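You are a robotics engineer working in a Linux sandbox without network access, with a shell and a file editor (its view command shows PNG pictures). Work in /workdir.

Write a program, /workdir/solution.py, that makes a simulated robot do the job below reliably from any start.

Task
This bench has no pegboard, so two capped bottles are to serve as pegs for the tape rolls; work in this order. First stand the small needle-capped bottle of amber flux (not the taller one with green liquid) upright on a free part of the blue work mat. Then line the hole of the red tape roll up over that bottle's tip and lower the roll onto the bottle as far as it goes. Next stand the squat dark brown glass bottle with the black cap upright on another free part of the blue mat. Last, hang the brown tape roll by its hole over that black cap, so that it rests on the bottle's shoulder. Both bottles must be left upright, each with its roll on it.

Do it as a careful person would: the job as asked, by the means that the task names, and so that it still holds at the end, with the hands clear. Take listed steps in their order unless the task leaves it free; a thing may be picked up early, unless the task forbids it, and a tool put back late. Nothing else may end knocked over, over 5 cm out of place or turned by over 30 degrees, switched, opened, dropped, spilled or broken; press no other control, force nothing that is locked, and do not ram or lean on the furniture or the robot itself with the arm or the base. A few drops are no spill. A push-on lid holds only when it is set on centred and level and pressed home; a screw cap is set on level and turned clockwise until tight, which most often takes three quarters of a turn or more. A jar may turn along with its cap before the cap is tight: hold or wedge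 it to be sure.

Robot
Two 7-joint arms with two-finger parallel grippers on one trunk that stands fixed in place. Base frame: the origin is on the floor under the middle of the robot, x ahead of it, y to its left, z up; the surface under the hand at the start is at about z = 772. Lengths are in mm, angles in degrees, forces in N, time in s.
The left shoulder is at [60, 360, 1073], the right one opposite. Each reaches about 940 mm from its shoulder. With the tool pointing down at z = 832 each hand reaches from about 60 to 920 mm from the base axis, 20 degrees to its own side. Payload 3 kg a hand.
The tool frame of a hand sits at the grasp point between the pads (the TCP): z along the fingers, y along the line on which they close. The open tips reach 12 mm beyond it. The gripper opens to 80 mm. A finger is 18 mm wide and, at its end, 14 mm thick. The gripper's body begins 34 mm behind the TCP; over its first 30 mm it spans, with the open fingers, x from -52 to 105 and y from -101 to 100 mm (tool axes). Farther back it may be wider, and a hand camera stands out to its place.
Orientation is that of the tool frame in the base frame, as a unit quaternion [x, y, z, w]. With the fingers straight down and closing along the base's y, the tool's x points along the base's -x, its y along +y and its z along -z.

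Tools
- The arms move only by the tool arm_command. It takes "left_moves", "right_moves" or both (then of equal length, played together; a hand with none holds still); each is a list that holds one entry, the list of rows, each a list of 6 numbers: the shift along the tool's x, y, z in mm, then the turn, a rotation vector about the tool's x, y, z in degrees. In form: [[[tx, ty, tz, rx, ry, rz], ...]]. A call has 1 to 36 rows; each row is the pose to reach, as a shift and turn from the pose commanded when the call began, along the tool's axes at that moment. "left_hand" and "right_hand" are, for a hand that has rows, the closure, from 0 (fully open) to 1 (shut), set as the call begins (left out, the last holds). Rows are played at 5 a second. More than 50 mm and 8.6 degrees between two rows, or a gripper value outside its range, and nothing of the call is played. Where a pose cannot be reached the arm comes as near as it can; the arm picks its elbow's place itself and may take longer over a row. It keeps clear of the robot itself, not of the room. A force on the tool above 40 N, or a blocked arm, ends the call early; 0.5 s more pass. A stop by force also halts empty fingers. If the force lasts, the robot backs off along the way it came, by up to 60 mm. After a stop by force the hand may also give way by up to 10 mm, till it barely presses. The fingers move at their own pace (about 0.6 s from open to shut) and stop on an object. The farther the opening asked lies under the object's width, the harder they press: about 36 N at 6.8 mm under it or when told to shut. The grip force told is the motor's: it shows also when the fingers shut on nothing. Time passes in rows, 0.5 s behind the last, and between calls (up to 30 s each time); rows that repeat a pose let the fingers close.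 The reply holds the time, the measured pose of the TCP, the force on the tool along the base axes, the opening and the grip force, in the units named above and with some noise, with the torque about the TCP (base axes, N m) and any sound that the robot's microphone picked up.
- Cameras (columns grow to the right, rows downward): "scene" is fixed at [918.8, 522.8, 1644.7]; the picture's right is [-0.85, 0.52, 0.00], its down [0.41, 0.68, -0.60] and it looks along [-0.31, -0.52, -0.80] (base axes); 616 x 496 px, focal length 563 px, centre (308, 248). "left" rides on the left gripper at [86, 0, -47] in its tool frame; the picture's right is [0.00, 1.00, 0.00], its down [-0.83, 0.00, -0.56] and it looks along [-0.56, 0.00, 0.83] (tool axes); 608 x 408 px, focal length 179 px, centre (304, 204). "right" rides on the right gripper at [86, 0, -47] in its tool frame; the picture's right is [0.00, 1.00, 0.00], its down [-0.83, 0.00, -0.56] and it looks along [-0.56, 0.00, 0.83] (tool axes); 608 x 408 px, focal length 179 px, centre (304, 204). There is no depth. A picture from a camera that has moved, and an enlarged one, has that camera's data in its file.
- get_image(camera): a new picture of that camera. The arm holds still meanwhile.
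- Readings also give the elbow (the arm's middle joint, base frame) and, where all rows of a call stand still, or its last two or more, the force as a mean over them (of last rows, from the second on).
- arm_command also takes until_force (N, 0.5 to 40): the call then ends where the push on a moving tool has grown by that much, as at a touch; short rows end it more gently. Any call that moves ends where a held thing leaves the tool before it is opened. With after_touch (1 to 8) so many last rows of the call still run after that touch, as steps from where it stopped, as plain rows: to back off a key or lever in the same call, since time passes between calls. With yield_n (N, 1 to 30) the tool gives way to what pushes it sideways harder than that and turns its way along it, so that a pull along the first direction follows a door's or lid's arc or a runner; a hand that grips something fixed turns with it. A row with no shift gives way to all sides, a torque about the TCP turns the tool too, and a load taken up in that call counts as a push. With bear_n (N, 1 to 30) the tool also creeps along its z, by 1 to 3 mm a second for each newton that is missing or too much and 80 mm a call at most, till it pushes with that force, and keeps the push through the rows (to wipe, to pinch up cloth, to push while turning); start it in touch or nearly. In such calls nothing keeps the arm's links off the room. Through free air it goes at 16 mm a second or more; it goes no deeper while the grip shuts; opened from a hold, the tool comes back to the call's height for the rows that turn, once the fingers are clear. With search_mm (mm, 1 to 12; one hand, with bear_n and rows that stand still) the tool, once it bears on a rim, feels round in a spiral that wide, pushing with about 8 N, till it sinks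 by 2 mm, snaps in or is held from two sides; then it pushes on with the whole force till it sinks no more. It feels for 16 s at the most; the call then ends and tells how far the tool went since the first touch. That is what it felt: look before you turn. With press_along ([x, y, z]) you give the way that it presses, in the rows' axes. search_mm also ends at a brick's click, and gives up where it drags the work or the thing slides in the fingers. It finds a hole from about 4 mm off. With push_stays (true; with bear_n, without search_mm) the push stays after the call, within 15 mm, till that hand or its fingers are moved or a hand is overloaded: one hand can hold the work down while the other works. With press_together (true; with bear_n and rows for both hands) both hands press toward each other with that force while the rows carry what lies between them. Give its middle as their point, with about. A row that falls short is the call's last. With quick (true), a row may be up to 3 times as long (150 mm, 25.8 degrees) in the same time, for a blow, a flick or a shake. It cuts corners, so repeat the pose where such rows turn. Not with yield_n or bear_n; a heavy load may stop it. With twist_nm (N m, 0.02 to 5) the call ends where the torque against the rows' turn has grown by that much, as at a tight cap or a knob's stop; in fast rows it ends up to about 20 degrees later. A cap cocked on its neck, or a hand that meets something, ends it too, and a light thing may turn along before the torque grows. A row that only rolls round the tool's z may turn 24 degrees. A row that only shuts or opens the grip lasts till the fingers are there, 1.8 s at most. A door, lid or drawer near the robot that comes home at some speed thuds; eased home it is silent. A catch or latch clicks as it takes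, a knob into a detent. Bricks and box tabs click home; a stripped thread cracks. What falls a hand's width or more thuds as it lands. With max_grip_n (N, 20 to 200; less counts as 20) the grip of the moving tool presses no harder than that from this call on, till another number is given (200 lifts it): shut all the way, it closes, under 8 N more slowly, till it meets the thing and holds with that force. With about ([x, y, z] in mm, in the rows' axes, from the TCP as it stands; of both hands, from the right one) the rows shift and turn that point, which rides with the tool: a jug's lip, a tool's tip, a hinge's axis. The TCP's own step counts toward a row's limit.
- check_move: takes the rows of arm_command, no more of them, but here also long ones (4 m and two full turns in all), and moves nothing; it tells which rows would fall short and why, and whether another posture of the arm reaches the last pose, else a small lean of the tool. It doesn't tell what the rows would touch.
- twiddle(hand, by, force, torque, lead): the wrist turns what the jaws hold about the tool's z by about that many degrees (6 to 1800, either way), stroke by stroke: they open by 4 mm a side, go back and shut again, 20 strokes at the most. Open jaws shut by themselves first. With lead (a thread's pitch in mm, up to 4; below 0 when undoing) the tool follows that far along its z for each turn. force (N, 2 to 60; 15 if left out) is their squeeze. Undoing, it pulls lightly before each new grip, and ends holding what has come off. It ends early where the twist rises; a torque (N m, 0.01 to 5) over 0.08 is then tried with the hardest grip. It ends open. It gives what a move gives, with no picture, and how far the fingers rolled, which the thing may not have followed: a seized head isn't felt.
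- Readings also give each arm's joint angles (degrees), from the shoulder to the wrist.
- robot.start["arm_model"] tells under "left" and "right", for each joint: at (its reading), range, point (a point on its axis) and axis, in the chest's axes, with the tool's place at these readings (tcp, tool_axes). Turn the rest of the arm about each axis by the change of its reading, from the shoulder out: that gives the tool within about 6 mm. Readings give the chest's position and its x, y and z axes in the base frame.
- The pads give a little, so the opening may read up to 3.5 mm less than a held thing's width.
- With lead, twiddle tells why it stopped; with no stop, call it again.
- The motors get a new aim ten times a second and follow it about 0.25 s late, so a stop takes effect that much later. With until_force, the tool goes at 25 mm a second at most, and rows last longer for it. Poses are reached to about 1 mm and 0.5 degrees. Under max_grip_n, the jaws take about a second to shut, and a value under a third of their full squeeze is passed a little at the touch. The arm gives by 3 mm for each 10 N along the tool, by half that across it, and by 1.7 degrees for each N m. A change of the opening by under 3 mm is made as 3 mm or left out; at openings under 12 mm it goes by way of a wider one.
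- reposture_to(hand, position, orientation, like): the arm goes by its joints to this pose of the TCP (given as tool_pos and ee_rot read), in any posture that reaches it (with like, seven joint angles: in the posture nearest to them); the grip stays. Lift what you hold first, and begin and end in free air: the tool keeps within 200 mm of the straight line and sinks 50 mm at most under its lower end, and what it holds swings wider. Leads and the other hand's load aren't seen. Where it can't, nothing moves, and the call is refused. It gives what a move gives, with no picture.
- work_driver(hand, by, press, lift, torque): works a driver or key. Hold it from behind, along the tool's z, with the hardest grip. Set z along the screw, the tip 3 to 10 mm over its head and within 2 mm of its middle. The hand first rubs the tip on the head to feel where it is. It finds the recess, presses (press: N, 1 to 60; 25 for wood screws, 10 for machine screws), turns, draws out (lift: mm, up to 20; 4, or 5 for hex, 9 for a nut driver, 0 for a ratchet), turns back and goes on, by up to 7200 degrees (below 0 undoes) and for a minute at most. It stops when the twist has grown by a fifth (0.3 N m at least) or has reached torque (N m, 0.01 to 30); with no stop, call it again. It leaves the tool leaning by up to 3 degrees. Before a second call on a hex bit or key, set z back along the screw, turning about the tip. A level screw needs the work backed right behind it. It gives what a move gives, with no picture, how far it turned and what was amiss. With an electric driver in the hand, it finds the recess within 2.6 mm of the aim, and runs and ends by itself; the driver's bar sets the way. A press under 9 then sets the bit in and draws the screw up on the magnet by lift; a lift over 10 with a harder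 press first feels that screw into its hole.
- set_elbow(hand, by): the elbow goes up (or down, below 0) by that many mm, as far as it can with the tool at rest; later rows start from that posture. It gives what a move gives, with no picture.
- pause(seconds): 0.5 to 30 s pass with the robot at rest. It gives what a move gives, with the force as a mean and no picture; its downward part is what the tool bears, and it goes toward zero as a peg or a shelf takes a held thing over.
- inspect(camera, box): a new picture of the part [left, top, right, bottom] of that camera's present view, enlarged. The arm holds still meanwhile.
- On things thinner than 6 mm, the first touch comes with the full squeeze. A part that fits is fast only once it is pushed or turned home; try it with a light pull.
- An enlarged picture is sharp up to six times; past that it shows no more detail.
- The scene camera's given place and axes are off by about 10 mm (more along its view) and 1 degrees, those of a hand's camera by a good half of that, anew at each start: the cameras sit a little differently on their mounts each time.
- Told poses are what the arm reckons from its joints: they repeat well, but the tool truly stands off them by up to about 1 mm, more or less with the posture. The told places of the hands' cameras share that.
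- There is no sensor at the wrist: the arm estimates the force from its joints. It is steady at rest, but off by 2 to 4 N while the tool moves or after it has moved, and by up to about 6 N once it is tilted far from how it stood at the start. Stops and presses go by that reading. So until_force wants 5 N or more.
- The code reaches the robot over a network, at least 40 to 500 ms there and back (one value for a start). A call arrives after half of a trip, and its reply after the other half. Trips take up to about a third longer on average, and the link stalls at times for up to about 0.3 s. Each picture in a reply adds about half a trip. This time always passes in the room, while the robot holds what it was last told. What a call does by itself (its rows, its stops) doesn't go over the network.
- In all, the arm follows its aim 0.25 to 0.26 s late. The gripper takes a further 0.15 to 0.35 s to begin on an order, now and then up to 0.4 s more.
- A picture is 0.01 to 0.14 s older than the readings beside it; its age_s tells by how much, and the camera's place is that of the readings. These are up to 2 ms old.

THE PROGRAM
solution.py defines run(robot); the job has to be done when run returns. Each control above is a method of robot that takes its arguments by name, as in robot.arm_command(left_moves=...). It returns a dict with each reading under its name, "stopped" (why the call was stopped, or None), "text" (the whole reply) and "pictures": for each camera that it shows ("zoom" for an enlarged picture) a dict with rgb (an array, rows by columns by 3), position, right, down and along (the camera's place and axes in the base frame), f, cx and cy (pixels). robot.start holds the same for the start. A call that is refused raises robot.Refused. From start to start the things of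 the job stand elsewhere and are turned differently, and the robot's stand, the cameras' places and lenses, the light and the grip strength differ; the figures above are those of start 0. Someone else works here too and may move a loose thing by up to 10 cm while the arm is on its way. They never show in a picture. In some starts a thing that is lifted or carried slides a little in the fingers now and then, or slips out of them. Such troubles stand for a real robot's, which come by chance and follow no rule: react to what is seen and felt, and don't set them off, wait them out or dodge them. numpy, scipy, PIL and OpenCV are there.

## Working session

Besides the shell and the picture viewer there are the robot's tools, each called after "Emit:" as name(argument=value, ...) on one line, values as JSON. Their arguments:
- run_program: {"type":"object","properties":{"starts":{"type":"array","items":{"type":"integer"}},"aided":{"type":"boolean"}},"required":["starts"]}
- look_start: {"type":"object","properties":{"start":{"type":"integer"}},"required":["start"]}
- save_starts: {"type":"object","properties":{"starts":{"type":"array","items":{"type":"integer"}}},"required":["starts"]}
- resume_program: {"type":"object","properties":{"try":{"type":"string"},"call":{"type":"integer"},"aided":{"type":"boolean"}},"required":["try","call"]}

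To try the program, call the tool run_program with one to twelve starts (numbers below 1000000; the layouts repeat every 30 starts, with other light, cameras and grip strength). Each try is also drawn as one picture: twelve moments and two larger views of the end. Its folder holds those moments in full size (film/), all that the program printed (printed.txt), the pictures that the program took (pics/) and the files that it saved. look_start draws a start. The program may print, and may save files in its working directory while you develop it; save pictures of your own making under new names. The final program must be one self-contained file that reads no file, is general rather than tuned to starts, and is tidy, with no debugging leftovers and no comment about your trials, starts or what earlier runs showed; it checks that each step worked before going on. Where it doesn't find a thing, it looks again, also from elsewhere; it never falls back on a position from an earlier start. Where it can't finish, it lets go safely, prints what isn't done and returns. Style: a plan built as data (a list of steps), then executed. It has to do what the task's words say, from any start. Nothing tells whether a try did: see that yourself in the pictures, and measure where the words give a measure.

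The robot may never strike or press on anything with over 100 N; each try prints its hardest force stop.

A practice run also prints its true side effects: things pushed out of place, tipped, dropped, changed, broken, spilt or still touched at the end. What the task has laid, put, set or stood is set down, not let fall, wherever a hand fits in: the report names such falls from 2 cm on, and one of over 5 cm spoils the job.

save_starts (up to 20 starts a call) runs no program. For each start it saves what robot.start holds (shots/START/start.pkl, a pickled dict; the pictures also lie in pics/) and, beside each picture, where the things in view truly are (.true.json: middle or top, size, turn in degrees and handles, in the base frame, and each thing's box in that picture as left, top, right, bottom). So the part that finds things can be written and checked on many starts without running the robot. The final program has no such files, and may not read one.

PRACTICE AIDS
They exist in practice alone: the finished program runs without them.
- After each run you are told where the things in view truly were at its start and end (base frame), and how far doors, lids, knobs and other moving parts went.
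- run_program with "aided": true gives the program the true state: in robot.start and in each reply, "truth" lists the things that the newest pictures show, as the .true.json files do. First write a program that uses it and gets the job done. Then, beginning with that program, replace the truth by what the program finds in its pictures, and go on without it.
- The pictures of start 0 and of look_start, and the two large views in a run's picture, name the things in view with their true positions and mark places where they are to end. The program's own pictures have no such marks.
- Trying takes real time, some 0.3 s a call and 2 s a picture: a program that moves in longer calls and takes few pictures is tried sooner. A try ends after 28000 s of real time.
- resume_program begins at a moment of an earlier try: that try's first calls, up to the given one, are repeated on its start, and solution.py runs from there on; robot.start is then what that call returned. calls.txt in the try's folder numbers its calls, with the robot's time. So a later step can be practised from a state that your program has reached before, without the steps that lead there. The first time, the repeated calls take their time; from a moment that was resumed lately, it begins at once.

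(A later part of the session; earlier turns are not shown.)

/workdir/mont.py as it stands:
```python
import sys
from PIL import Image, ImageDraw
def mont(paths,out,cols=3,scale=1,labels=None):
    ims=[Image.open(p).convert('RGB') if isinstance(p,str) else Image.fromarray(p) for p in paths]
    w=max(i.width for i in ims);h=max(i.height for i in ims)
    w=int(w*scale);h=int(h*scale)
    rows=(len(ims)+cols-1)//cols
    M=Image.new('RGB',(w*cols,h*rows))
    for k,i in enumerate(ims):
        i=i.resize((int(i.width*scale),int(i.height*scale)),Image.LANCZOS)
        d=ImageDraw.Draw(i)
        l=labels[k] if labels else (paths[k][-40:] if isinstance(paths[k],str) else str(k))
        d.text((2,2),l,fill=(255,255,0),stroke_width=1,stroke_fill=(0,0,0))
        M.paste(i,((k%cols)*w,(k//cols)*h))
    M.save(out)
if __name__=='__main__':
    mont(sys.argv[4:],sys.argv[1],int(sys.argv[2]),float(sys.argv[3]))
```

View /workdir/v/a.png

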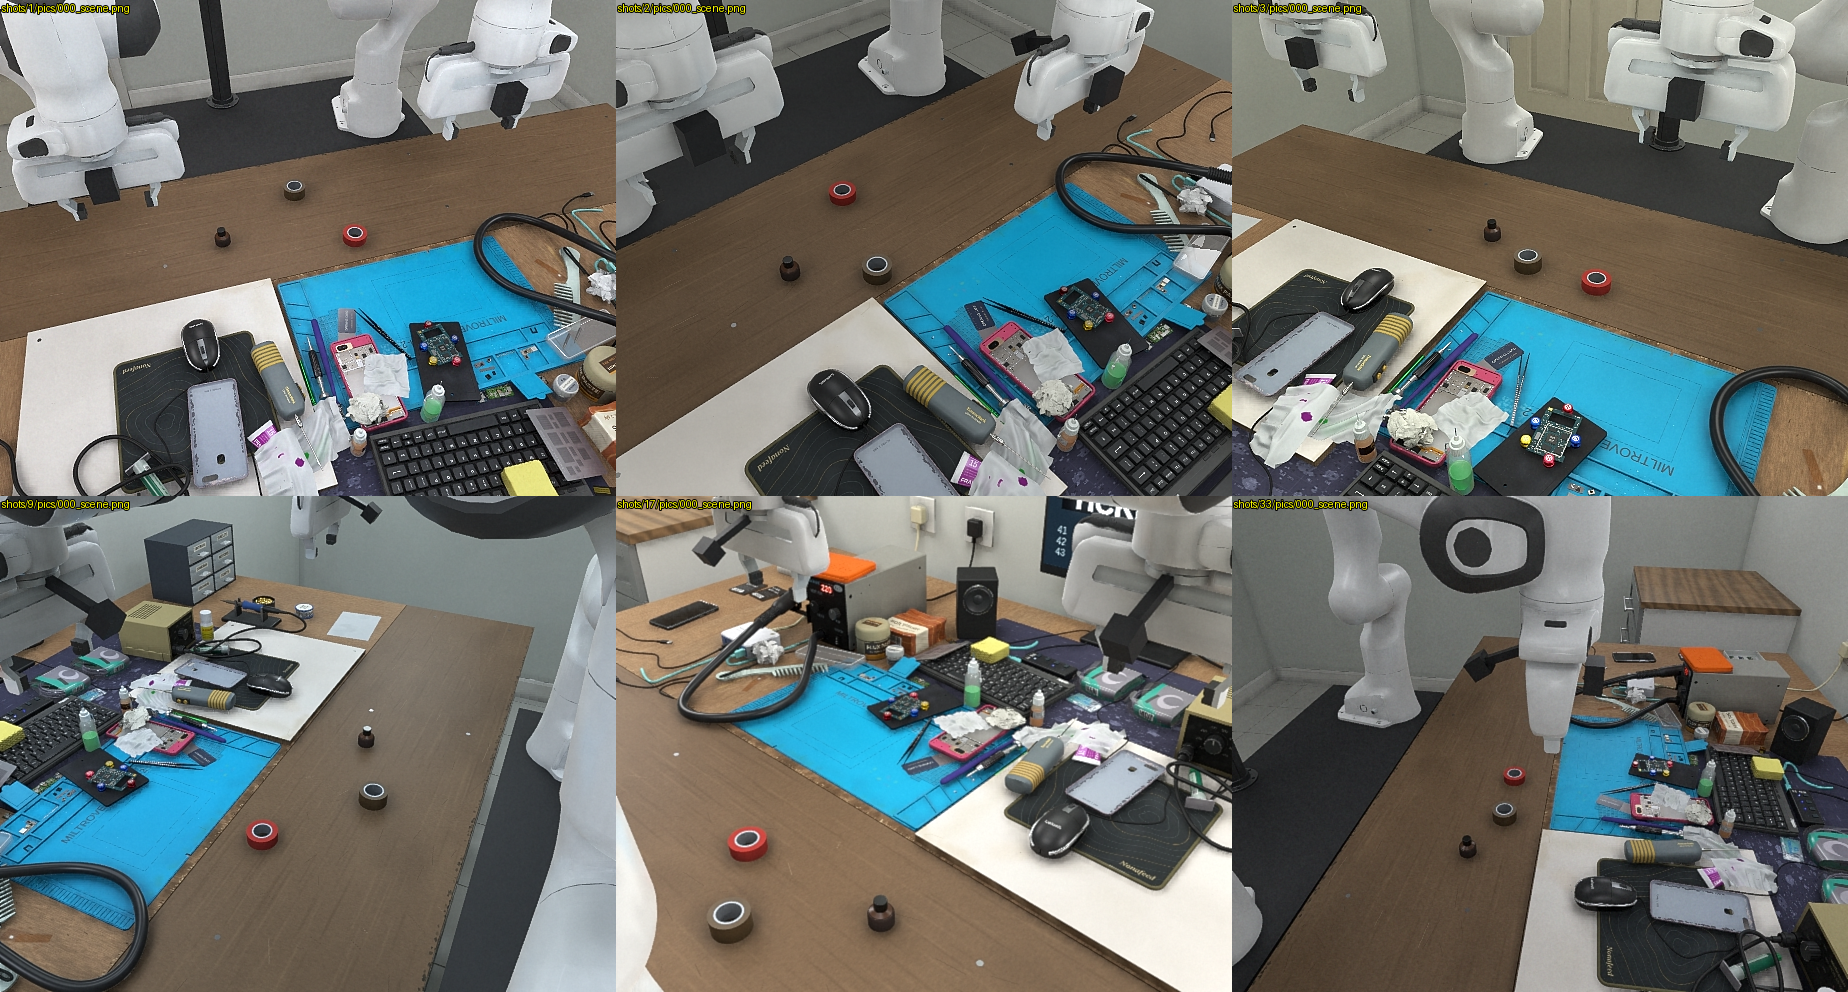

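View /workdir/v/b.png

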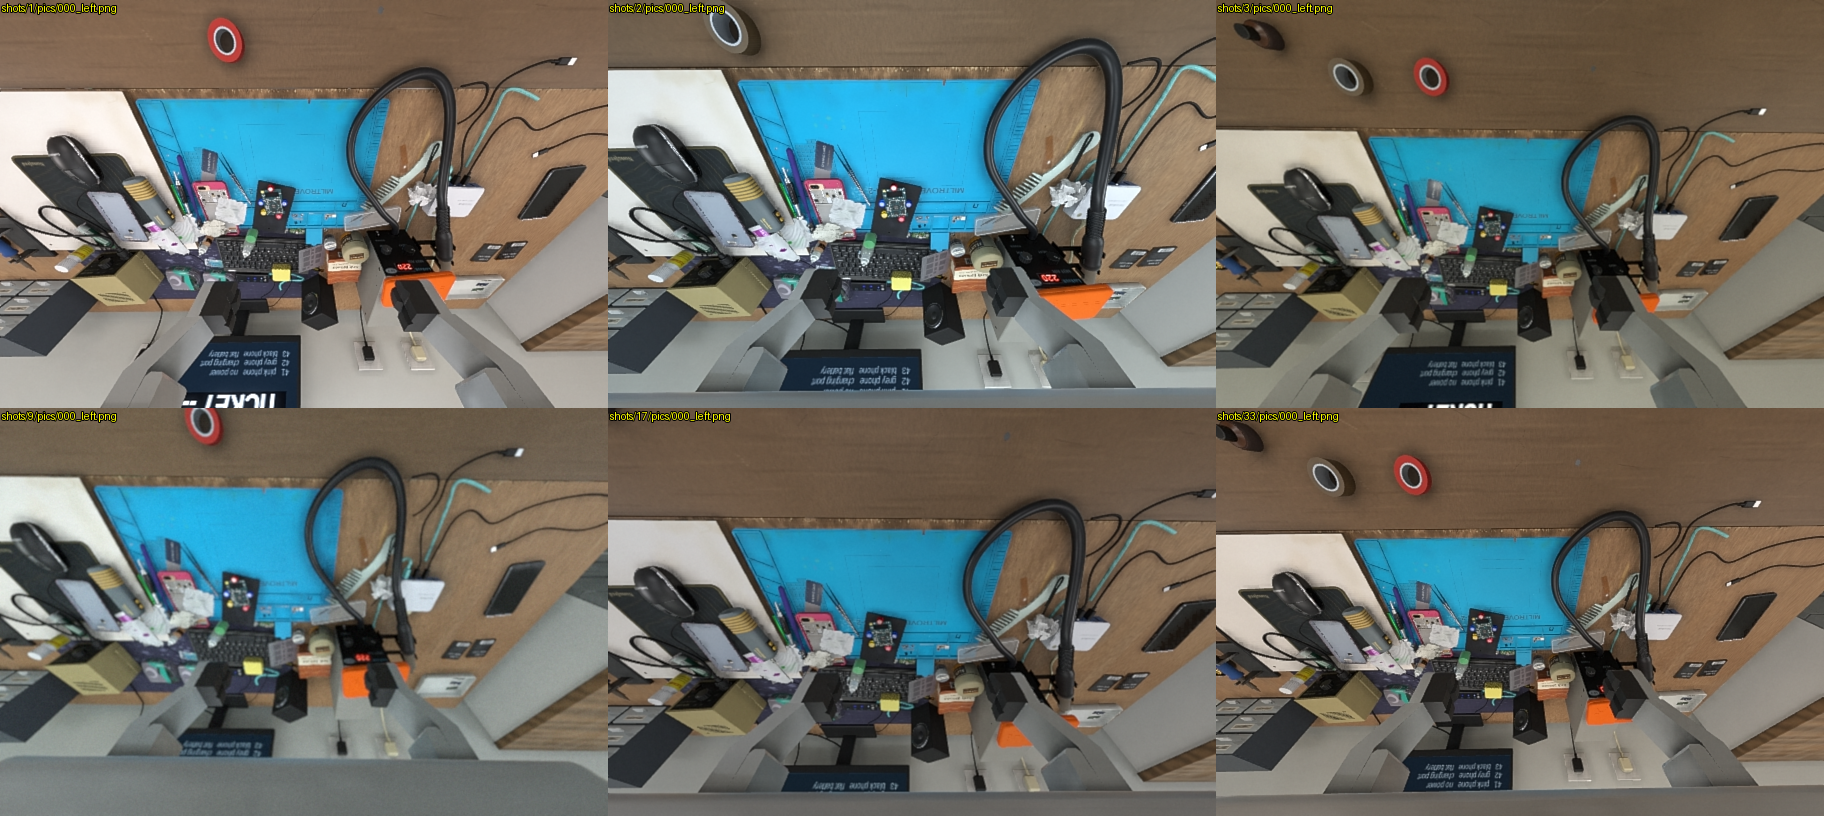

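```bash
cd /workdir; cat > kin.py <<'E'
import numpy as np, pickle
from scipy.spatial.transform import Rotation as Rot
from scipy.optimize import least_squares
def attitude(head,lean):
    h,l=np.radians([head,lean]); a=np.array([np.cos(h),np.sin(h),0]); up=np.array([0,0,1.])
    z=np.sin(l)*a-np.cos(l)*up; x=np.cos(l)*a+np.sin(l)*up
    return np.c_[x,np.cross(z,x),z]
class Kin:
    def __init__(s,st,side):
        m=st['arm_model'][side]; s.at=np.array(m['at']); s.rng=np.array(m['range'])
        C=np.array(st['chest axes']).T; c=np.array(st['chest position'])
        s.pt=np.array(m['point'])@C.T+c; s.ax=np.array(m['axis'])@C.T; s.ax/=np.linalg.norm(s.ax,axis=1)[:,None]
        s.tcp=C@np.array(m['tcp'])+c; s.R=C@np.array(m['tool_axes']).T
    def fk(s,q):
        R=np.eye(3);t=np.zeros(3);P=[]
        for i in range(7):
            P.append(R@s.pt[i]+t)
            r=Rot.from_rotvec(s.ax[i]*np.radians(q[i]-s.at[i])).as_matrix()
            t=t+R@(s.pt[i]-r@s.pt[i]); R=R@r
        return R@s.tcp+t,R@s.R,np.array(P)
    def ik(s,p,R,q0):
        def f(q):
            a,B,_=s.fk(q)
            return np.r_[a-p,Rot.from_matrix(B@R.T).as_rotvec()*300,(q-q0)*0.003]
        r=least_squares(f,np.clip(q0,s.rng[:,0]+1,s.rng[:,1]-1),bounds=(s.rng[:,0],s.rng[:,1]))
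        return r.x,np.linalg.norm(r.fun[:6])
if __name__=='__main__':
    st=pickle.load(open('shots/0/start.pkl','rb'))
    np.set_printoptions(precision=0,suppress=True,linewidth=200)
    for side in ['left','right']:
        K=Kin(st,side)
        for y in [10,-40,-90]:
            for lean in [25,30,35,40,45,50]:
                p=np.array([882,y,795.]); d=p-K.pt[0]; head=np.degrees(np.arctan2(d[1],d[0]))
                q0=K.at.copy(); q0[6]=-150; q0[3]=50;q0[1]=60;q0[5]=140
                q,e=K.ik(p,attitude(head,lean),q0)
                print(side,y,lean,round(head),q,round(e,1),K.fk(q)[2][[3,4]].ravel())
E
python3 kin.py
```

```text
left 10 25 -23 [  23.   86.    0.   27.   -0.   41. -180.] 16.6 [ 356.  234. 1015.  711.   83.  945.]
left 10 30 -23 [  23.   87.    0.   27.   -0.   36. -180.] 7.9 [ 355.  235. 1008.  709.   84.  930.]
left 10 35 -23 [  23.   88.    0.   27.   -0.   30. -180.] 0.8 [ 353.  235. 1001.  706.   85.  914.]
left 10 40 -23 [  19.   83.   10.   39.  -16.   18. -173.] 0.0 [ 362.  244. 1030.  702.   98.  897.]
left 10 45 -23 [  18.   83.    9.   43.  -20.   10. -169.] 0.0 [ 364.  247. 1033.  697.  106.  880.]
left 10 50 -23 [  19.   84.    6.   43.  -21.    3. -166.] 0.0 [ 364.  248. 1027.  694.  113.  863.]
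left -40 25 -26 [  26.   86.    0.   27.   -0.   40. -180.] 35.7 [ 349.  219. 1015.  697.   50.  944.]
left -40 30 -26 [  26.   87.    0.   27.   -0.   35. -180.] 27.4 [ 348.  220. 1008.  694.   51.  931.]
left -40 35 -26 [  26.   88.    0.   27.   -0.   29. -180.] 20.5 [ 347.  221. 1001.  691.   53.  915.]
left -40 40 -26 [  26.   89.    0.   27.   -0.   23. -180.] 15.4 [345. 221. 994. 688.  55. 899.]
left -40 45 -26 [  26.   91.    0.   27.   -0.   17. -180.] 12.2 [343. 222. 986. 684.  57. 882.]
left -40 50 -26 [  26.   92.    0.   27.   -0.   11. -180.] 11.0 [341. 223. 978. 679.  59. 864.]
left -90 25 -29 [  29.   86.    0.   27.   -0.   39. -180.] 57.0 [ 342.  206. 1015.  681.   20.  944.]
left -90 30 -29 [  29.   87.    0.   27.   -0.   34. -180.] 48.9 [ 341.  206. 1009.  679.   21.  931.]
left -90 35 -29 [  29.   88.    0.   27.   -0.   29. -180.] 42.3 [ 340.  207. 1002.  676.   23.  917.]
left -90 40 -29 [  29.   89.    0.   27.   -0.   23. -180.] 37.4 [338. 208. 995. 673.  24. 902.]
left -90 45 -29 [  29.   90.    0.   27.   -0.   17. -180.] 34.2 [337. 209. 988. 669.  26. 886.]
left -90 50 -29 [  29.   92.    0.   27.   -0.   11. -180.] 33.1 [335. 210. 981. 665.  29. 870.]
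right 10 25 24 [  24.   86.    0.   27.   -0.   41. -180.] 24.0 [ 353. -228. 1015.  706.  -69.  945.]
right 10 30 24 [  24.   87.    0.   27.   -0.   36. -180.] 15.5 [ 352. -228. 1008.  703.  -71.  930.]
right 10 35 24 [  24.   88.    0.   27.   -0.   30. -180.] 8.5 [ 351. -229. 1001.  700.  -72.  915.]
right 10 40 24 [  24.   89.    0.   27.   -0.   24. -180.] 3.2 [ 349. -230.  993.  696.  -74.  897.]
right 10 45 24 [  23.   91.    3.   27.   -4.   17. -179.] 0.0 [ 347. -232.  984.  693.  -78.  879.]
right 10 50 24 [  20.   90.    9.   31.  -18.    9. -172.] 0.0 [ 351. -238.  990.  692.  -90.  861.]
right -40 25 21 [  21.   86.    0.   27.   -0.   42. -180.] 6.2 [ 360. -243. 1015.  720. -103.  945.]
right -40 30 21 [  18.   82.    9.   36.  -12.   32. -176.] 0.0 [ 365. -249. 1037.  717. -111.  930.]
right -40 35 21 [  16.   78.   10.   46.  -17.   22. -173.] 0.0 [ 369. -256. 1057.  709. -119.  914.]
right -40 40 21 [  15.   77.    9.   50.  -20.   14. -169.] 0.0 [ 371. -260. 1062.  702. -128.  898.]
right -40 45 21 [  16.   78.    7.   52.  -22.    6. -166.] 0.0 [ 371. -261. 1060.  697. -135.  881.]
right -40 50 21 [  17.   79.    3.   52.  -22.   -1. -162.] 0.0 [ 370. -258. 1053.  694. -142.  864.]
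right -90 25 18 [  14.   76.    9.   46.  -13.   34. -175.] 0.0 [ 374. -270. 1072.  726. -149.  946.]
right -90 30 18 [  12.   73.   10.   53.  -17.   25. -172.] 0.0 [ 376. -277. 1087.  716. -157.  931.]
right -90 35 18 [  12.   72.   10.   57.  -20.   17. -169.] 0.0 [ 376. -281. 1092.  707. -165.  915.]
right -90 40 18 [  12.   72.    8.   60.  -22.    9. -166.] 0.0 [ 377. -282. 1092.  700. -173.  899.]
right -90 45 18 [  13.   73.    4.   61.  -23.    1. -163.] 0.0 [ 376. -278. 1089.  695. -179.  882.]
right -90 50 18 [  16.   74.   -0.   62.  -20.   -6. -161.] 0.0 [ 374. -271. 1082.  689. -183.  864.]
```

```bash
cd /workdir; cat > xlib.py <<'E'
import numpy as np, pickle, time
from scipy.spatial.transform import Rotation as Rot
def attitude(head,lean):
    h,l=np.radians([head,lean]); a=np.array([np.cos(h),np.sin(h),0]); up=np.array([0,0,1.])
    z=np.sin(l)*a-np.cos(l)*up; x=np.cos(l)*a+np.sin(l)*up
    return np.c_[x,np.cross(z,x),z]
class X:
    def __init__(s,robot):
        s.r=robot; s.last=robot.start; s.log=[]
    def pose(s,h):
        return np.array(s.last[h+'_tool_pos']),Rot.from_quat(s.last[h+'_ee_rot']).as_matrix()
    def do(s,name,**k):
        t=time.time()
        o=getattr(s.r,name)(**k)
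        if 'left_tool_pos' in o: s.last=o
        print(name,{a:b for a,b in k.items() if 'moves' not in a},'pics',list(o.get('pictures',{})),'real',round(time.time()-t,1),'t',o.get('time_s'),'stop',o.get('stopped'))
        return o
    def go(s,h,p,R,step=40,turn=8,n=None,**k):
        p0,R0=s.pose(h); d=R0.T@(np.array(p)-p0); w=Rot.from_matrix(R0.T@R).as_rotvec(degrees=True)
        n=n or max(1,int(np.ceil(max(np.linalg.norm(d)/step,np.linalg.norm(w)/turn))))
        rows=[list(np.r_[d,w]*(i+1)/n) for i in range(n)]
        o=s.do('arm_command',**{h+'_moves':[rows]},**k)
        a,B=s.pose(h)
        print('  at',a,'err',np.round(a-p,1),round(np.degrees(Rot.from_matrix(B@R.T).magnitude()),2),o[h+'_joint angles'],'F',o[h+'_wrist_force'],'gap',o[h+'_finger_gap'],o[h+'_grip_force'])
        return o
    def snap(s,cam,tag,box=None):
        o=s.do('inspect',camera=cam,box=[int(b) for b in box]) if box is not None else s.do('get_image',camera=cam)
        pic=list(o['pictures'].values())[0]
        s.log.append(dict(tag=tag,cam=cam,pic=pic,poses={h:s.pose(h) for h in ('left','right')},truth=o.get('truth'),box=box))
        return pic
    def zoom(s,cam,tag,P,half=50):
        if cam=='scene': c=s.r.start['pictures']['scene']; pos,A,f,cx,cy=c['position'],np.array([c['right'],c['down'],c['along']]),c['f'],c['cx'],c['cy']
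        else:
            p,R=s.pose(cam); pos=p+R@[86,0,-47]; A=np.array([[0,1,0],[-.827,0,-.562],[-.562,0,.827]])@R.T; f,cx,cy=179,304,204
        v=A@(np.array(P)-pos); u=np.array([cx,cy])+f*v[:2]/v[2]
        return s.snap(cam,tag,[max(0,u[0]-half),max(0,u[1]-half*2/3),min(2*cx,u[0]+half),min(2*cy,u[1]+half*2/3)])
    def save(s):
        pickle.dump(s.log,open('log.pkl','wb'))
E
cat > e1.py <<'E'
def run(robot):
    x=X(robot)
    T={t['name']:t for t in robot.start['truth']} if isinstance(robot.start['truth'],list) else robot.start['truth']
    print(type(robot.start['truth']), list(T))
    print(dir(robot))
    c=lambda n:np.array(T[n]['centre'])
    F=c('flux bottle')
    x.zoom('scene','scene flux',F,50)
    x.go('right',[560,-150,1050],attitude(90,0))
    print(x.last['text'])
    x.go('right',[620,-120,1000],attitude(22,35))
    o=x.do('check_move',right_moves=[[[0,0,100,0,0,0],[0,0,500,0,0,0]]]); print(o)
    x.snap('right','a')
    x.go('right',[800,-25,930],attitude(24,45))
    x.snap('right','b')
    x.zoom('right','bz',F,50)
    print({k:v for k,v in x.log[-1]['pic'].items() if k!='rgb'},x.log[-1]['pic']['rgb'].shape, x.last['text'])
    x.go('right',[830,-13,870],attitude(24,45))
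    x.snap('right','c')
    x.zoom('right','cz',F,50)
    x.zoom('scene','scene hand',F+[-60,-20,100],120)
    x.go('right',[620,-120,1000],attitude(22,35))
    P=c('primer bottle')
    x.go('right',P+[-10,0,100],attitude(22,35))
    x.snap('right','d')
    x.zoom('right','dz',P,50)
    P=c('heat tape roll')
    x.go('right',P+[-10,0,70],attitude(35,35))
    x.snap('right','e')
    x.zoom('right','ez',P,60)
    x.snap('left','left')
    x.zoom('left','leftz',P+[-40,-20,110],110)
    x.zoom('scene','scene hand',P+[-40,-20,110],100)
    x.save()
E
cat xlib.py e1.py > solution.py
```

```text
(no output)
```

Emit:
run_program(starts=[0], aided=true)

```text
start 0: the program ran to its end; ended at 19 s after 22 calls; force stops 0; side effects: none; picture: runs/003_start0/film.png
truly, at the start (base frame, mm): flux bottle middle [882.0, 10.0, 786.0], turned -115.0 degrees; silicone work mat middle [700.0, 200.0, 763.0], turned -90.0 degrees; double sided tape roll middle [401.0, 240.0, 769.0], turned 140.0 degrees; primer bottle middle [410.0, -100.0, 775.0], turned -90.0 degrees; heat tape roll middle [452.0, 72.0, 772.0], turned 85.0 degrees; computer mouse middle [655.0, -177.0, 792.0], turned 4.0 degrees; left mouse button middle [682.0, -189.0, 797.0], slid to -0.0 (shut 0.0, open 1.0); right mouse button middle [680.0, -163.0, 797.0], slid to -0.0 (shut 0.0, open 1.0); bottle cap middle [410.0, -100.0, 790.0], turned -90.0 degrees; mouse pad middle [748.0, -204.0, 774.0], turned -89.0 degrees; magnet pin middle [722.0, 197.0, 776.0], turned -86.0 degrees; glue remover middle [754.0, -74.0, 788.0], turned 9.0 degrees; tweezer leg middle [713.0, 124.0, 767.0], turned to -0.0 degrees (shut 0.0, open 5.0); tweezers middle [709.0, 117.0, 767.0], turned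 -159.0 degrees; phone back cover middle [803.0, -177.0, 781.0], turned -94.0 degrees; opening card middle [680.0, 66.0, 764.0], turned -20.0 degrees
truly, at the end (base frame, mm): flux bottle middle [882.0, 10.0, 786.0], turned -115.0 degrees; silicone work mat middle [700.0, 200.0, 763.0], turned -90.0 degrees; double sided tape roll middle [401.0, 240.0, 769.0], turned 140.0 degrees; primer bottle middle [410.0, -100.0, 775.0], turned -90.0 degrees; heat tape roll middle [452.0, 72.0, 772.0], turned 85.0 degrees; bottle cap middle [410.0, -100.0, 790.0], turned -90.0 degrees; opening card middle [680.0, 66.0, 764.0], turned -20.0 degrees; tweezer leg middle [713.0, 124.0, 767.0], turned to -0.0 degrees (shut 0.0, open 5.0); tweezers middle [709.0, 117.0, 767.0], turned -159.0 degrees; magnet pin middle [722.0, 197.0, 776.0], turned -86.0 degrees; toothbrush middle [746.0, 9.0, 772.0], turned -4.0 degrees; precision screwdriver middle [740.0, -9.0, 772.0], turned -4.0 degrees; computer mouse middle [655.0, -177.0, 792.0], turned 4.0 degrees; right mouse button middle [680.0, -163.0, 797.0], slid to -0.0 (shut 0.0, open 1.0); magnet pin middle [759.0, 171.0, 776.0], turned -86.0 degrees; opened phone middle [786.0, 61.0, 771.0], turned -89.0 degrees
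truly, parts that move: left mouse button slides from 0 (shut) to 1 (open) mm: -0 at the start, -0 to -0 on the way, -0 at the end; right mouse button slides from 0 (shut) to 1 (open) mm: -0 at the start, -0 to -0 on the way, -0 at the end; tweezer leg turns from 0 (shut) to 5 (open) degrees: -0 at the start, -0 to -0 on the way, -0 at the end; remover power button slides from 0 (shut) to 1 (open) mm: -0 at the start, -0 to -0 on the way, -0 at the end; remover rod turns from 0 (shut) to 360 (open) degrees: 0 at the start, 0 to 0 on the way, 0 at the end; scroll wheel turns from 0 (shut) to 360 (open) degrees: 0 at the start, 0 to 0 on the way, 0 at the end; remover speed button slides from 0 (shut) to 1 (open) mm: -0 at the start, -0 to -0 on the way, -0 at the end
e_s: 10.3
left_tool_pos: [518.8, 213.2, 1075.8]
left_ee_rot: [-0.001, 1.0, 0.0, -0.001]
left_wrist_force: [-0.6, 1.9, -0.9]
left_torque: [-0.14, -0.11, 0.08]
left_finger_gap: 80.1
left_grip_force: 0.1
left_joint angles: [10.7, -11.4, 6.7, 130.7, 1.5, 60.8, 16.6]
left_elbow: [76.0, 347.0, 1399.0]
right_tool_pos: [706.6, -73.6, 968.8]
right_ee_rot: [0.917, 0.221, 0.325, -0.066]
right_wrist_force: [0.1, -1.0, -1.4]
right_torque: [0.32, -0.32, 0.19]
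right_finger_gap: 80.1
right_grip_force: 0.0
right_joint angles: [81.6, 46.4, -62.2, 108.4, 88.9, 28.0, 119.1]
right_elbow: [170.2, -117.8, 1263.1]
right hand out of reach, approached as far as the arm can: row 4 (row 4: joint 7 at its end (1 is at the shoulder); short by 37.0 mm and 2.0 degrees)
right joints allow a turn about the tool's z of: [0.0, -330.0]
chest position: [0.1, 0.2, 1073.0]
chest axes: [[1.0, 0.0001, 0.0001], [-0.0001, 1.0, 0.0], [-0.0001, 0.0, 1.0]]
arm_command {} pics [] real 1.6 t 11.6 stop None
  at [750.2 -52.1 933. ] err [-79.8 -39.1  63. ] 4.54 [69.6, 51.2, -50.9, 96.9, 90.5, 23.2, 118.9] F [-1.2, -1.2, -1.8] gap 80.1 0.1
get_image {'camera': 'right'} pics ['right'] real 0.8 t None stop None
inspect {'camera': 'right', 'box': [254, 111, 354, 178]} pics ['zoom'] real 0.6 t None stop None
inspect {'camera': 'scene', 'box': [68, 201, 308, 361]} pics ['zoom'] real 0.7 t None stop None
arm_command {} pics [] real 1.0 t 13.2 stop None
  at [710.2 -72.2 953.2] err [ 90.2  47.8 -46.8] 5.5 [77.2, 44.9, -56.0, 107.2, 89.7, 23.2, 118.3] F [1.0, -0.3, -3.0] gap 80.1 0.1
arm_command {} pics [] real 2.1 t 15.6 stop None
  at [400.1 -99.5 875.8] err [0.1 0.5 0.8] 0.41 [126.3, 29.1, -71.1, 146.9, 139.6, 6.7, 84.2] F [0.3, 0.5, 0.0] gap 80.1 0.1
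get_image {'camera': 'right'} pics ['right'] real 0.7 t None stop None
inspect {'camera': 'right', 'box': [258, 206, 358, 273]} pics ['zoom'] real 0.5 t None stop None
arm_command {} pics [] real 1.7 t 17.5 stop None
  at [441.3  72.1 840.1] err [-0.7  0.1 -1.9] 0.45 [100.6, 39.2, -41.3, 121.7, 117.9, 4.7, 100.8] F [0.5, -1.0, -0.4] gap 80.1 0.1
get_image {'camera': 'right'} pics ['right'] real 0.6 t None stop None
inspect {'camera': 'right', 'box': [250, 205, 370, 285]} pics ['zoom'] real 0.7 t None stop None
get_image {'camera': 'left'} pics ['left'] real 1.0 t None stop None
inspect {'camera': 'left', 'box': [40, 0, 260, 131]} pics ['zoom'] real 0.5 t None stop None
inspect {'camera': 'scene', 'box': [313, 142, 513, 275]} pics ['zoom'] real 0.6 t None stop None
```

```bash
cd /workdir; ls -R runs/003_start0 | head -70; head -c 5000 runs/003_start0/printed.txt; cat runs/003_start0/calls.txt | head -30; cat runs/003_start0/pics/*zoom.json
```

```text
runs/003_start0:
calls.txt
film
film.png
log.pkl
pics
printed.txt
solution.py

runs/003_start0/film:
00_0s.png
01_0s.png
02_9s.png
03_9s.png
04_9s.png
05_9s.png
06_16s.png
07_16s.png
08_16s.png
09_16s.png
10_19s.png
11_19s.png

runs/003_start0/pics:
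000_left.json
000_left.png
000_right.json
000_right.png
000_scene.json
000_scene.png
001_zoom.json
001_zoom.png
006_right.json
006_right.png
008_right.json
008_right.png
009_zoom.json
009_zoom.png
011_right.json
011_right.png
012_zoom.json
012_zoom.png
013_zoom.json
013_zoom.png
017_right.json
017_right.png
018_zoom.json
018_zoom.png
020_right.json
020_right.png
021_zoom.json
021_zoom.png
022_left.json
022_left.png
023_zoom.json
023_zoom.png
024_zoom.json
024_zoom.png
<class 'list'> ['flux bottle', 'silicone work mat', 'double sided tape roll', 'primer bottle', 'heat tape roll', 'computer mouse', 'left mouse button', 'right mouse button', 'bottle cap', 'mouse pad', 'magnet pin', 'glue remover', 'tweezer leg', 'tweezers', 'phone back cover', 'opening card']
['Refused', '__class__', '__delattr__', '__dict__', '__dir__', '__doc__', '__eq__', '__firstlineno__', '__format__', '__ge__', '__getattr__', '__getattribute__', '__getstate__', '__gt__', '__hash__', '__init__', '__init_subclass__', '__le__', '__lt__', '__module__', '__ne__', '__new__', '__reduce__', '__reduce_ex__', '__repr__', '__setattr__', '__sizeof__', '__static_attributes__', '__str__', '__subclasshook__', '__weakref__', '_answer', '_n', 'start']
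inspect {'camera': 'scene', 'box': [120, 304, 220, 371]} pics ['zoom'] real 0.8 t None stop None
arm_command {} pics [] real 2.8 t 3.2 stop None
  at [ 560.1 -149.6 1049.7] err [ 0.1  0.4 -0.3] 0.27 [14.0, 0.3, 8.8, 121.4, -0.3, 58.2, 113.1] F [1.2, -0.9, 0.8] gap 80.1 0.1
time_s: 3.2
left_tool_pos: [518.7, 213.2, 1075.8]
left_ee_rot: [-0.001, 1.0, 0.0, -0.001]
left_wrist_force: [-0.4, 0.2, -0.3]
left_torque: [-0.01, -0.01, 0.01]
left_finger_gap: 80.1
left_grip_force: 0.1
left_joint angles: [10.7, -11.4, 6.7, 130.7, 1.5, 60.8, 16.6]
left_elbow: [76.0, 347.0, 1399.0]
right_tool_pos: [560.1, -149.6, 1049.7]
right_ee_rot: [0.708, 0.707, -0.001, 0.002]
right_wrist_force: [1.2, -0.9, 0.8]
right_torque: [0.16, -0.03, 0.13]
right_finger_gap: 80.1
right_grip_force: 0.1
right_joint angles: [14.0, 0.3, 8.8, 121.4, -0.3, 58.2, 113.1]
right_elbow: [137.9, -327.1, 1389.0]
right joints allow a turn about the tool's z of: [0.0, -320.0]
chest position: [-0.0, 0.2, 1073.0]
chest axes: [[1.0, 0.0, 0.0001], [0.0, 1.0, 0.0], [-0.0001, 0.0, 1.0]]
arm_command {} pics [] real 4.8 t 8.6 stop None
  at [ 614.2 -121.7 1006.3] err [-5.8 -1.7  6.3] 7.83 [105.8, 62.5, -92.3, 127.6, 94.6, 55.1, 118.8] F [-1.3, -0.5, -0.5] gap 80.1 0.0
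check_move {} pics [] real 0.5 t None stop None
{'stopped': None, 'text': 'right hand would fall short: row 2 (row 2: joint 7 at its end (1 is at the shoulder); short by 192.0 mm and 0.0 degrees; no clear posture reaches the last pose from here)', 'right hand would fall short': 'row 2 (row 2: joint 7 at its end (1 is at the shoulder); short by 192.0 mm and 0.0 degrees; no clear posture reaches the last pose from here)', 'truth': [{'name': 'flux bottle', 'centre': [882.0, 10.0, 786.0], 'size': [22.0, 22.0, 49.0], 'yaw': -115.0, 'tilt': 0, 'foot_top_z': [762.0, 811.0]}, {'name': 'silicone work mat', 'centre': [700.0, 200.0, 763.0], 'size': [450.0, 300.0, 7.0], 'yaw': -90.0, 'tilt': 0, 'foot_top_z': [760.0, 767.0]}, {'name': 'double sided tape roll', 'centre': [401.0, 240.0, 769.0], 'size': [48.0, 48.0, 18.0], 'yaw': 140.0, 'tilt': 0, 'foot_top_z': [760.0, 778.0]}, {'name': 'primer bottle', 'centre': [410.0, -100.0, 775.0], 'size': [31.0, 31.0, 30.0], 'yaw': -90.0, 'tilt': 0, 'foot_top_z': [760.0, 790.0]}, {'name': 'heat tape roll', 'centre': [452.0, 72.0, 772.0], 'size': [48.0, 48.0, 24.0], 'yaw': 85.0, 'tilt': 0, 'foot_top_z': [760.0, 784.0]}, {'name': 'right mouse button', 'centre': [680.0, -163.0, 797.0], 'moves': 'slides', 'axis': [0.0, 0.0, -1.0], 'now': -0.0, 'shut_open': [0.0, 1.0]}, {'name': 'computer mouse', 'centre': [655.0, -177.0, 792.0], 'size': [98.0, 53.0, 34.0], 'yaw': 4.0, 'tilt': 0, 'foot_top_z': [775.0, 809.0]}, {'name': 'left mouse button', 'centre': [682.0, -189.0, 797.0], 'moves': 'slides', 'axis': [0.0, 0.0, -1.0], 'now': -0.0, 'shut_open': [0.0, 1.0]}, {'name': 'glue remover', 'centre': [754.0, -74.0, 788.0], 'size': [130.0, 41.0, 28.0], 'yaw': 9.0, 'tilt': 4, 'foot_top_z': [772.0, 804.0]}, {'name': 'mouse pad', 'centre': [748.0, -204.0, 774.0], 'size':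 [223.0, 206.0, 3.0], 'yaw': -89.0, 'tilt': 0, 'foot_top_z': [772.0, 775.0]}, {'name': 'precision screwdriver', 'centre': [740.0, -9.0, 772.0], 'size': [120.0, 16.0, 16.0], 'yaw': -4.0, 'tilt': 0, 'foot_top_z': [764.0, 780.0]}, {'name': 'remover power button', 'centre': [792.0, -43.0, 787.0], 'moves': 'slides', 'axis': [0.16, -0.98, 0.08], 'now': -0.0, 'shut_open': [0.0, 1.0]}, {'name': 'bottle cap', 'centre': [410.0, -100.0, 790.0], 'size': [17.0, 17.0, 13.0], 'yaw': -90.0, 'tilt': 0, 'foot_top_z': [784.0, 797.0]}, {'name': 'toothbrush', 'centre': [746.0, 9.0, 772.0], 'size': [197.0, 11.0, 12.0], 'yaw': -4.0, 'tilt': 0, 'foot_top_z': [766.0, 779.0]}, {'name': 'phone back cover', 'centre': [803.0, -177.0, 781.0], 'size': [74.0, 154.0, 5.0], 'yaw': -94.0, 'tilt': 0, 'foot_top_z': [778.0, 783.0]}, {'name': 'slim screwdriver', 'centre': [785.0, -29.0, 764.0], 'size': [135.0, 7.0, 7.0], 'yaw': 0.0, 'tilt': 0, 'foot_top_z': [760.0, 767.0]}], 'pictures': {}}
get_image {'camera': 'right'} pics ['right'] real 0.6 t None stop None
arm_command {} pics [] real 1.4 t 10.3 stop None
  at [706.6 -73.6 968.8] err [-93.4 -48.6  38.8] 6.91 [81.6, 46.4, -62.2, 108.4, 88.9, 28.0, 119.1] F [0.1, -1.0, -1.4] gap 80.1 0.01 0.1 s inspect
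2 3.2 s arm_command
3 8.6 s arm_command
4 8.7 s check_move
5 8.8 s get_image
6 10.3 s arm_command
7 10.4 s get_image
8 10.6 s inspect
9 11.6 s arm_command
10 11.8 s get_image
11 11.9 s inspect
12 12.1 s inspect
13 13.2 s arm_command
14 15.6 s arm_command
15 15.7 s get_image
16 15.9 s inspect
17 17.5 s arm_command
18 17.7 s get_image
19 17.9 s inspect
20 18.2 s get_image
21 18.4 s inspect
22 18.6 s inspect
{"position": [918.8, 522.8, 1644.7], "right": [-0.8549, 0.5189, 0.0], "down": [0.4137, 0.6816, -0.6036], "along": [-0.3132, -0.516, -0.7973], "f": 3467.3, "cx": 1158.1, "cy": -303.3, "age_s": 0.077}{"position": [738.6, -54.5, 1058.9], "right": [0.4499, -0.8927, 0.0236], "down": [-0.8894, -0.4503, -0.0783], "along": [0.0806, 0.0142, -0.9967], "f": 1088.0, "cx": 310.1, "cy": 720.8, "age_s": 0.1}{"position": [779.3, -35.7, 1024.9], "right": [0.441, -0.8974, 0.0146], "down": [-0.8902, -0.4395, -0.1197], "along": [0.1139, 0.0397, -0.9927], "f": 1088.0, "cx": 304.0, "cy": 565.8, "age_s": 0.078}{"position": [918.8, 522.8, 1644.7], "right": [-0.8549, 0.5189, 0.0], "down": [0.4137, 0.6816, -0.6036], "along": [-0.3132, -0.516, -0.7973], "f": 1444.7, "cx": 616.0, "cy": 163.3, "age_s": 0.088}{"position": [439.5, -83.8, 963.8], "right": [0.3699, -0.9291, -0.0007], "down": [-0.929, -0.3698, -0.0148], "along": [0.0134, 0.0062, -0.9999], "f": 1088.0, "cx": 279.7, "cy": -11.8, "age_s": 0.08}{"position": [475.7, 97.4, 928.0], "right": [0.5752, -0.818, 0.0043], "down": [-0.8179, -0.5752, -0.0089], "along": [0.0098, 0.0015, -1.0], "f": 906.7, "cx": 273.6, "cy": -3.7, "age_s": 0.082}{"position": [433.0, 212.9, 1122.2], "right": [-0.0015, 1.0, -0.0011], "down": [0.8277, 0.0018, 0.5613], "along": [0.5613, -0.0001, -0.8277], "f": 494.6, "cx": 729.6, "cy": 563.8, "age_s": 0.083}{"position": [918.8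, 522.8, 1644.7], "right": [-0.8549, 0.5189, 0.0], "down": [0.4137, 0.6816, -0.6036], "along": [-0.3132, -0.516, -0.7973], "f": 1733.6, "cx": -15.4, "cy": 369.7, "age_s": 0.086}
```

```bash
cd /workdir; R=runs/003_start0/pics; python3 mont.py v/a.png 3 1 $R/{001_zoom,011_right,012_zoom,017_right,018_zoom,020_right,021_zoom,023_zoom,024_zoom}.png
```

```text
(no output)
```

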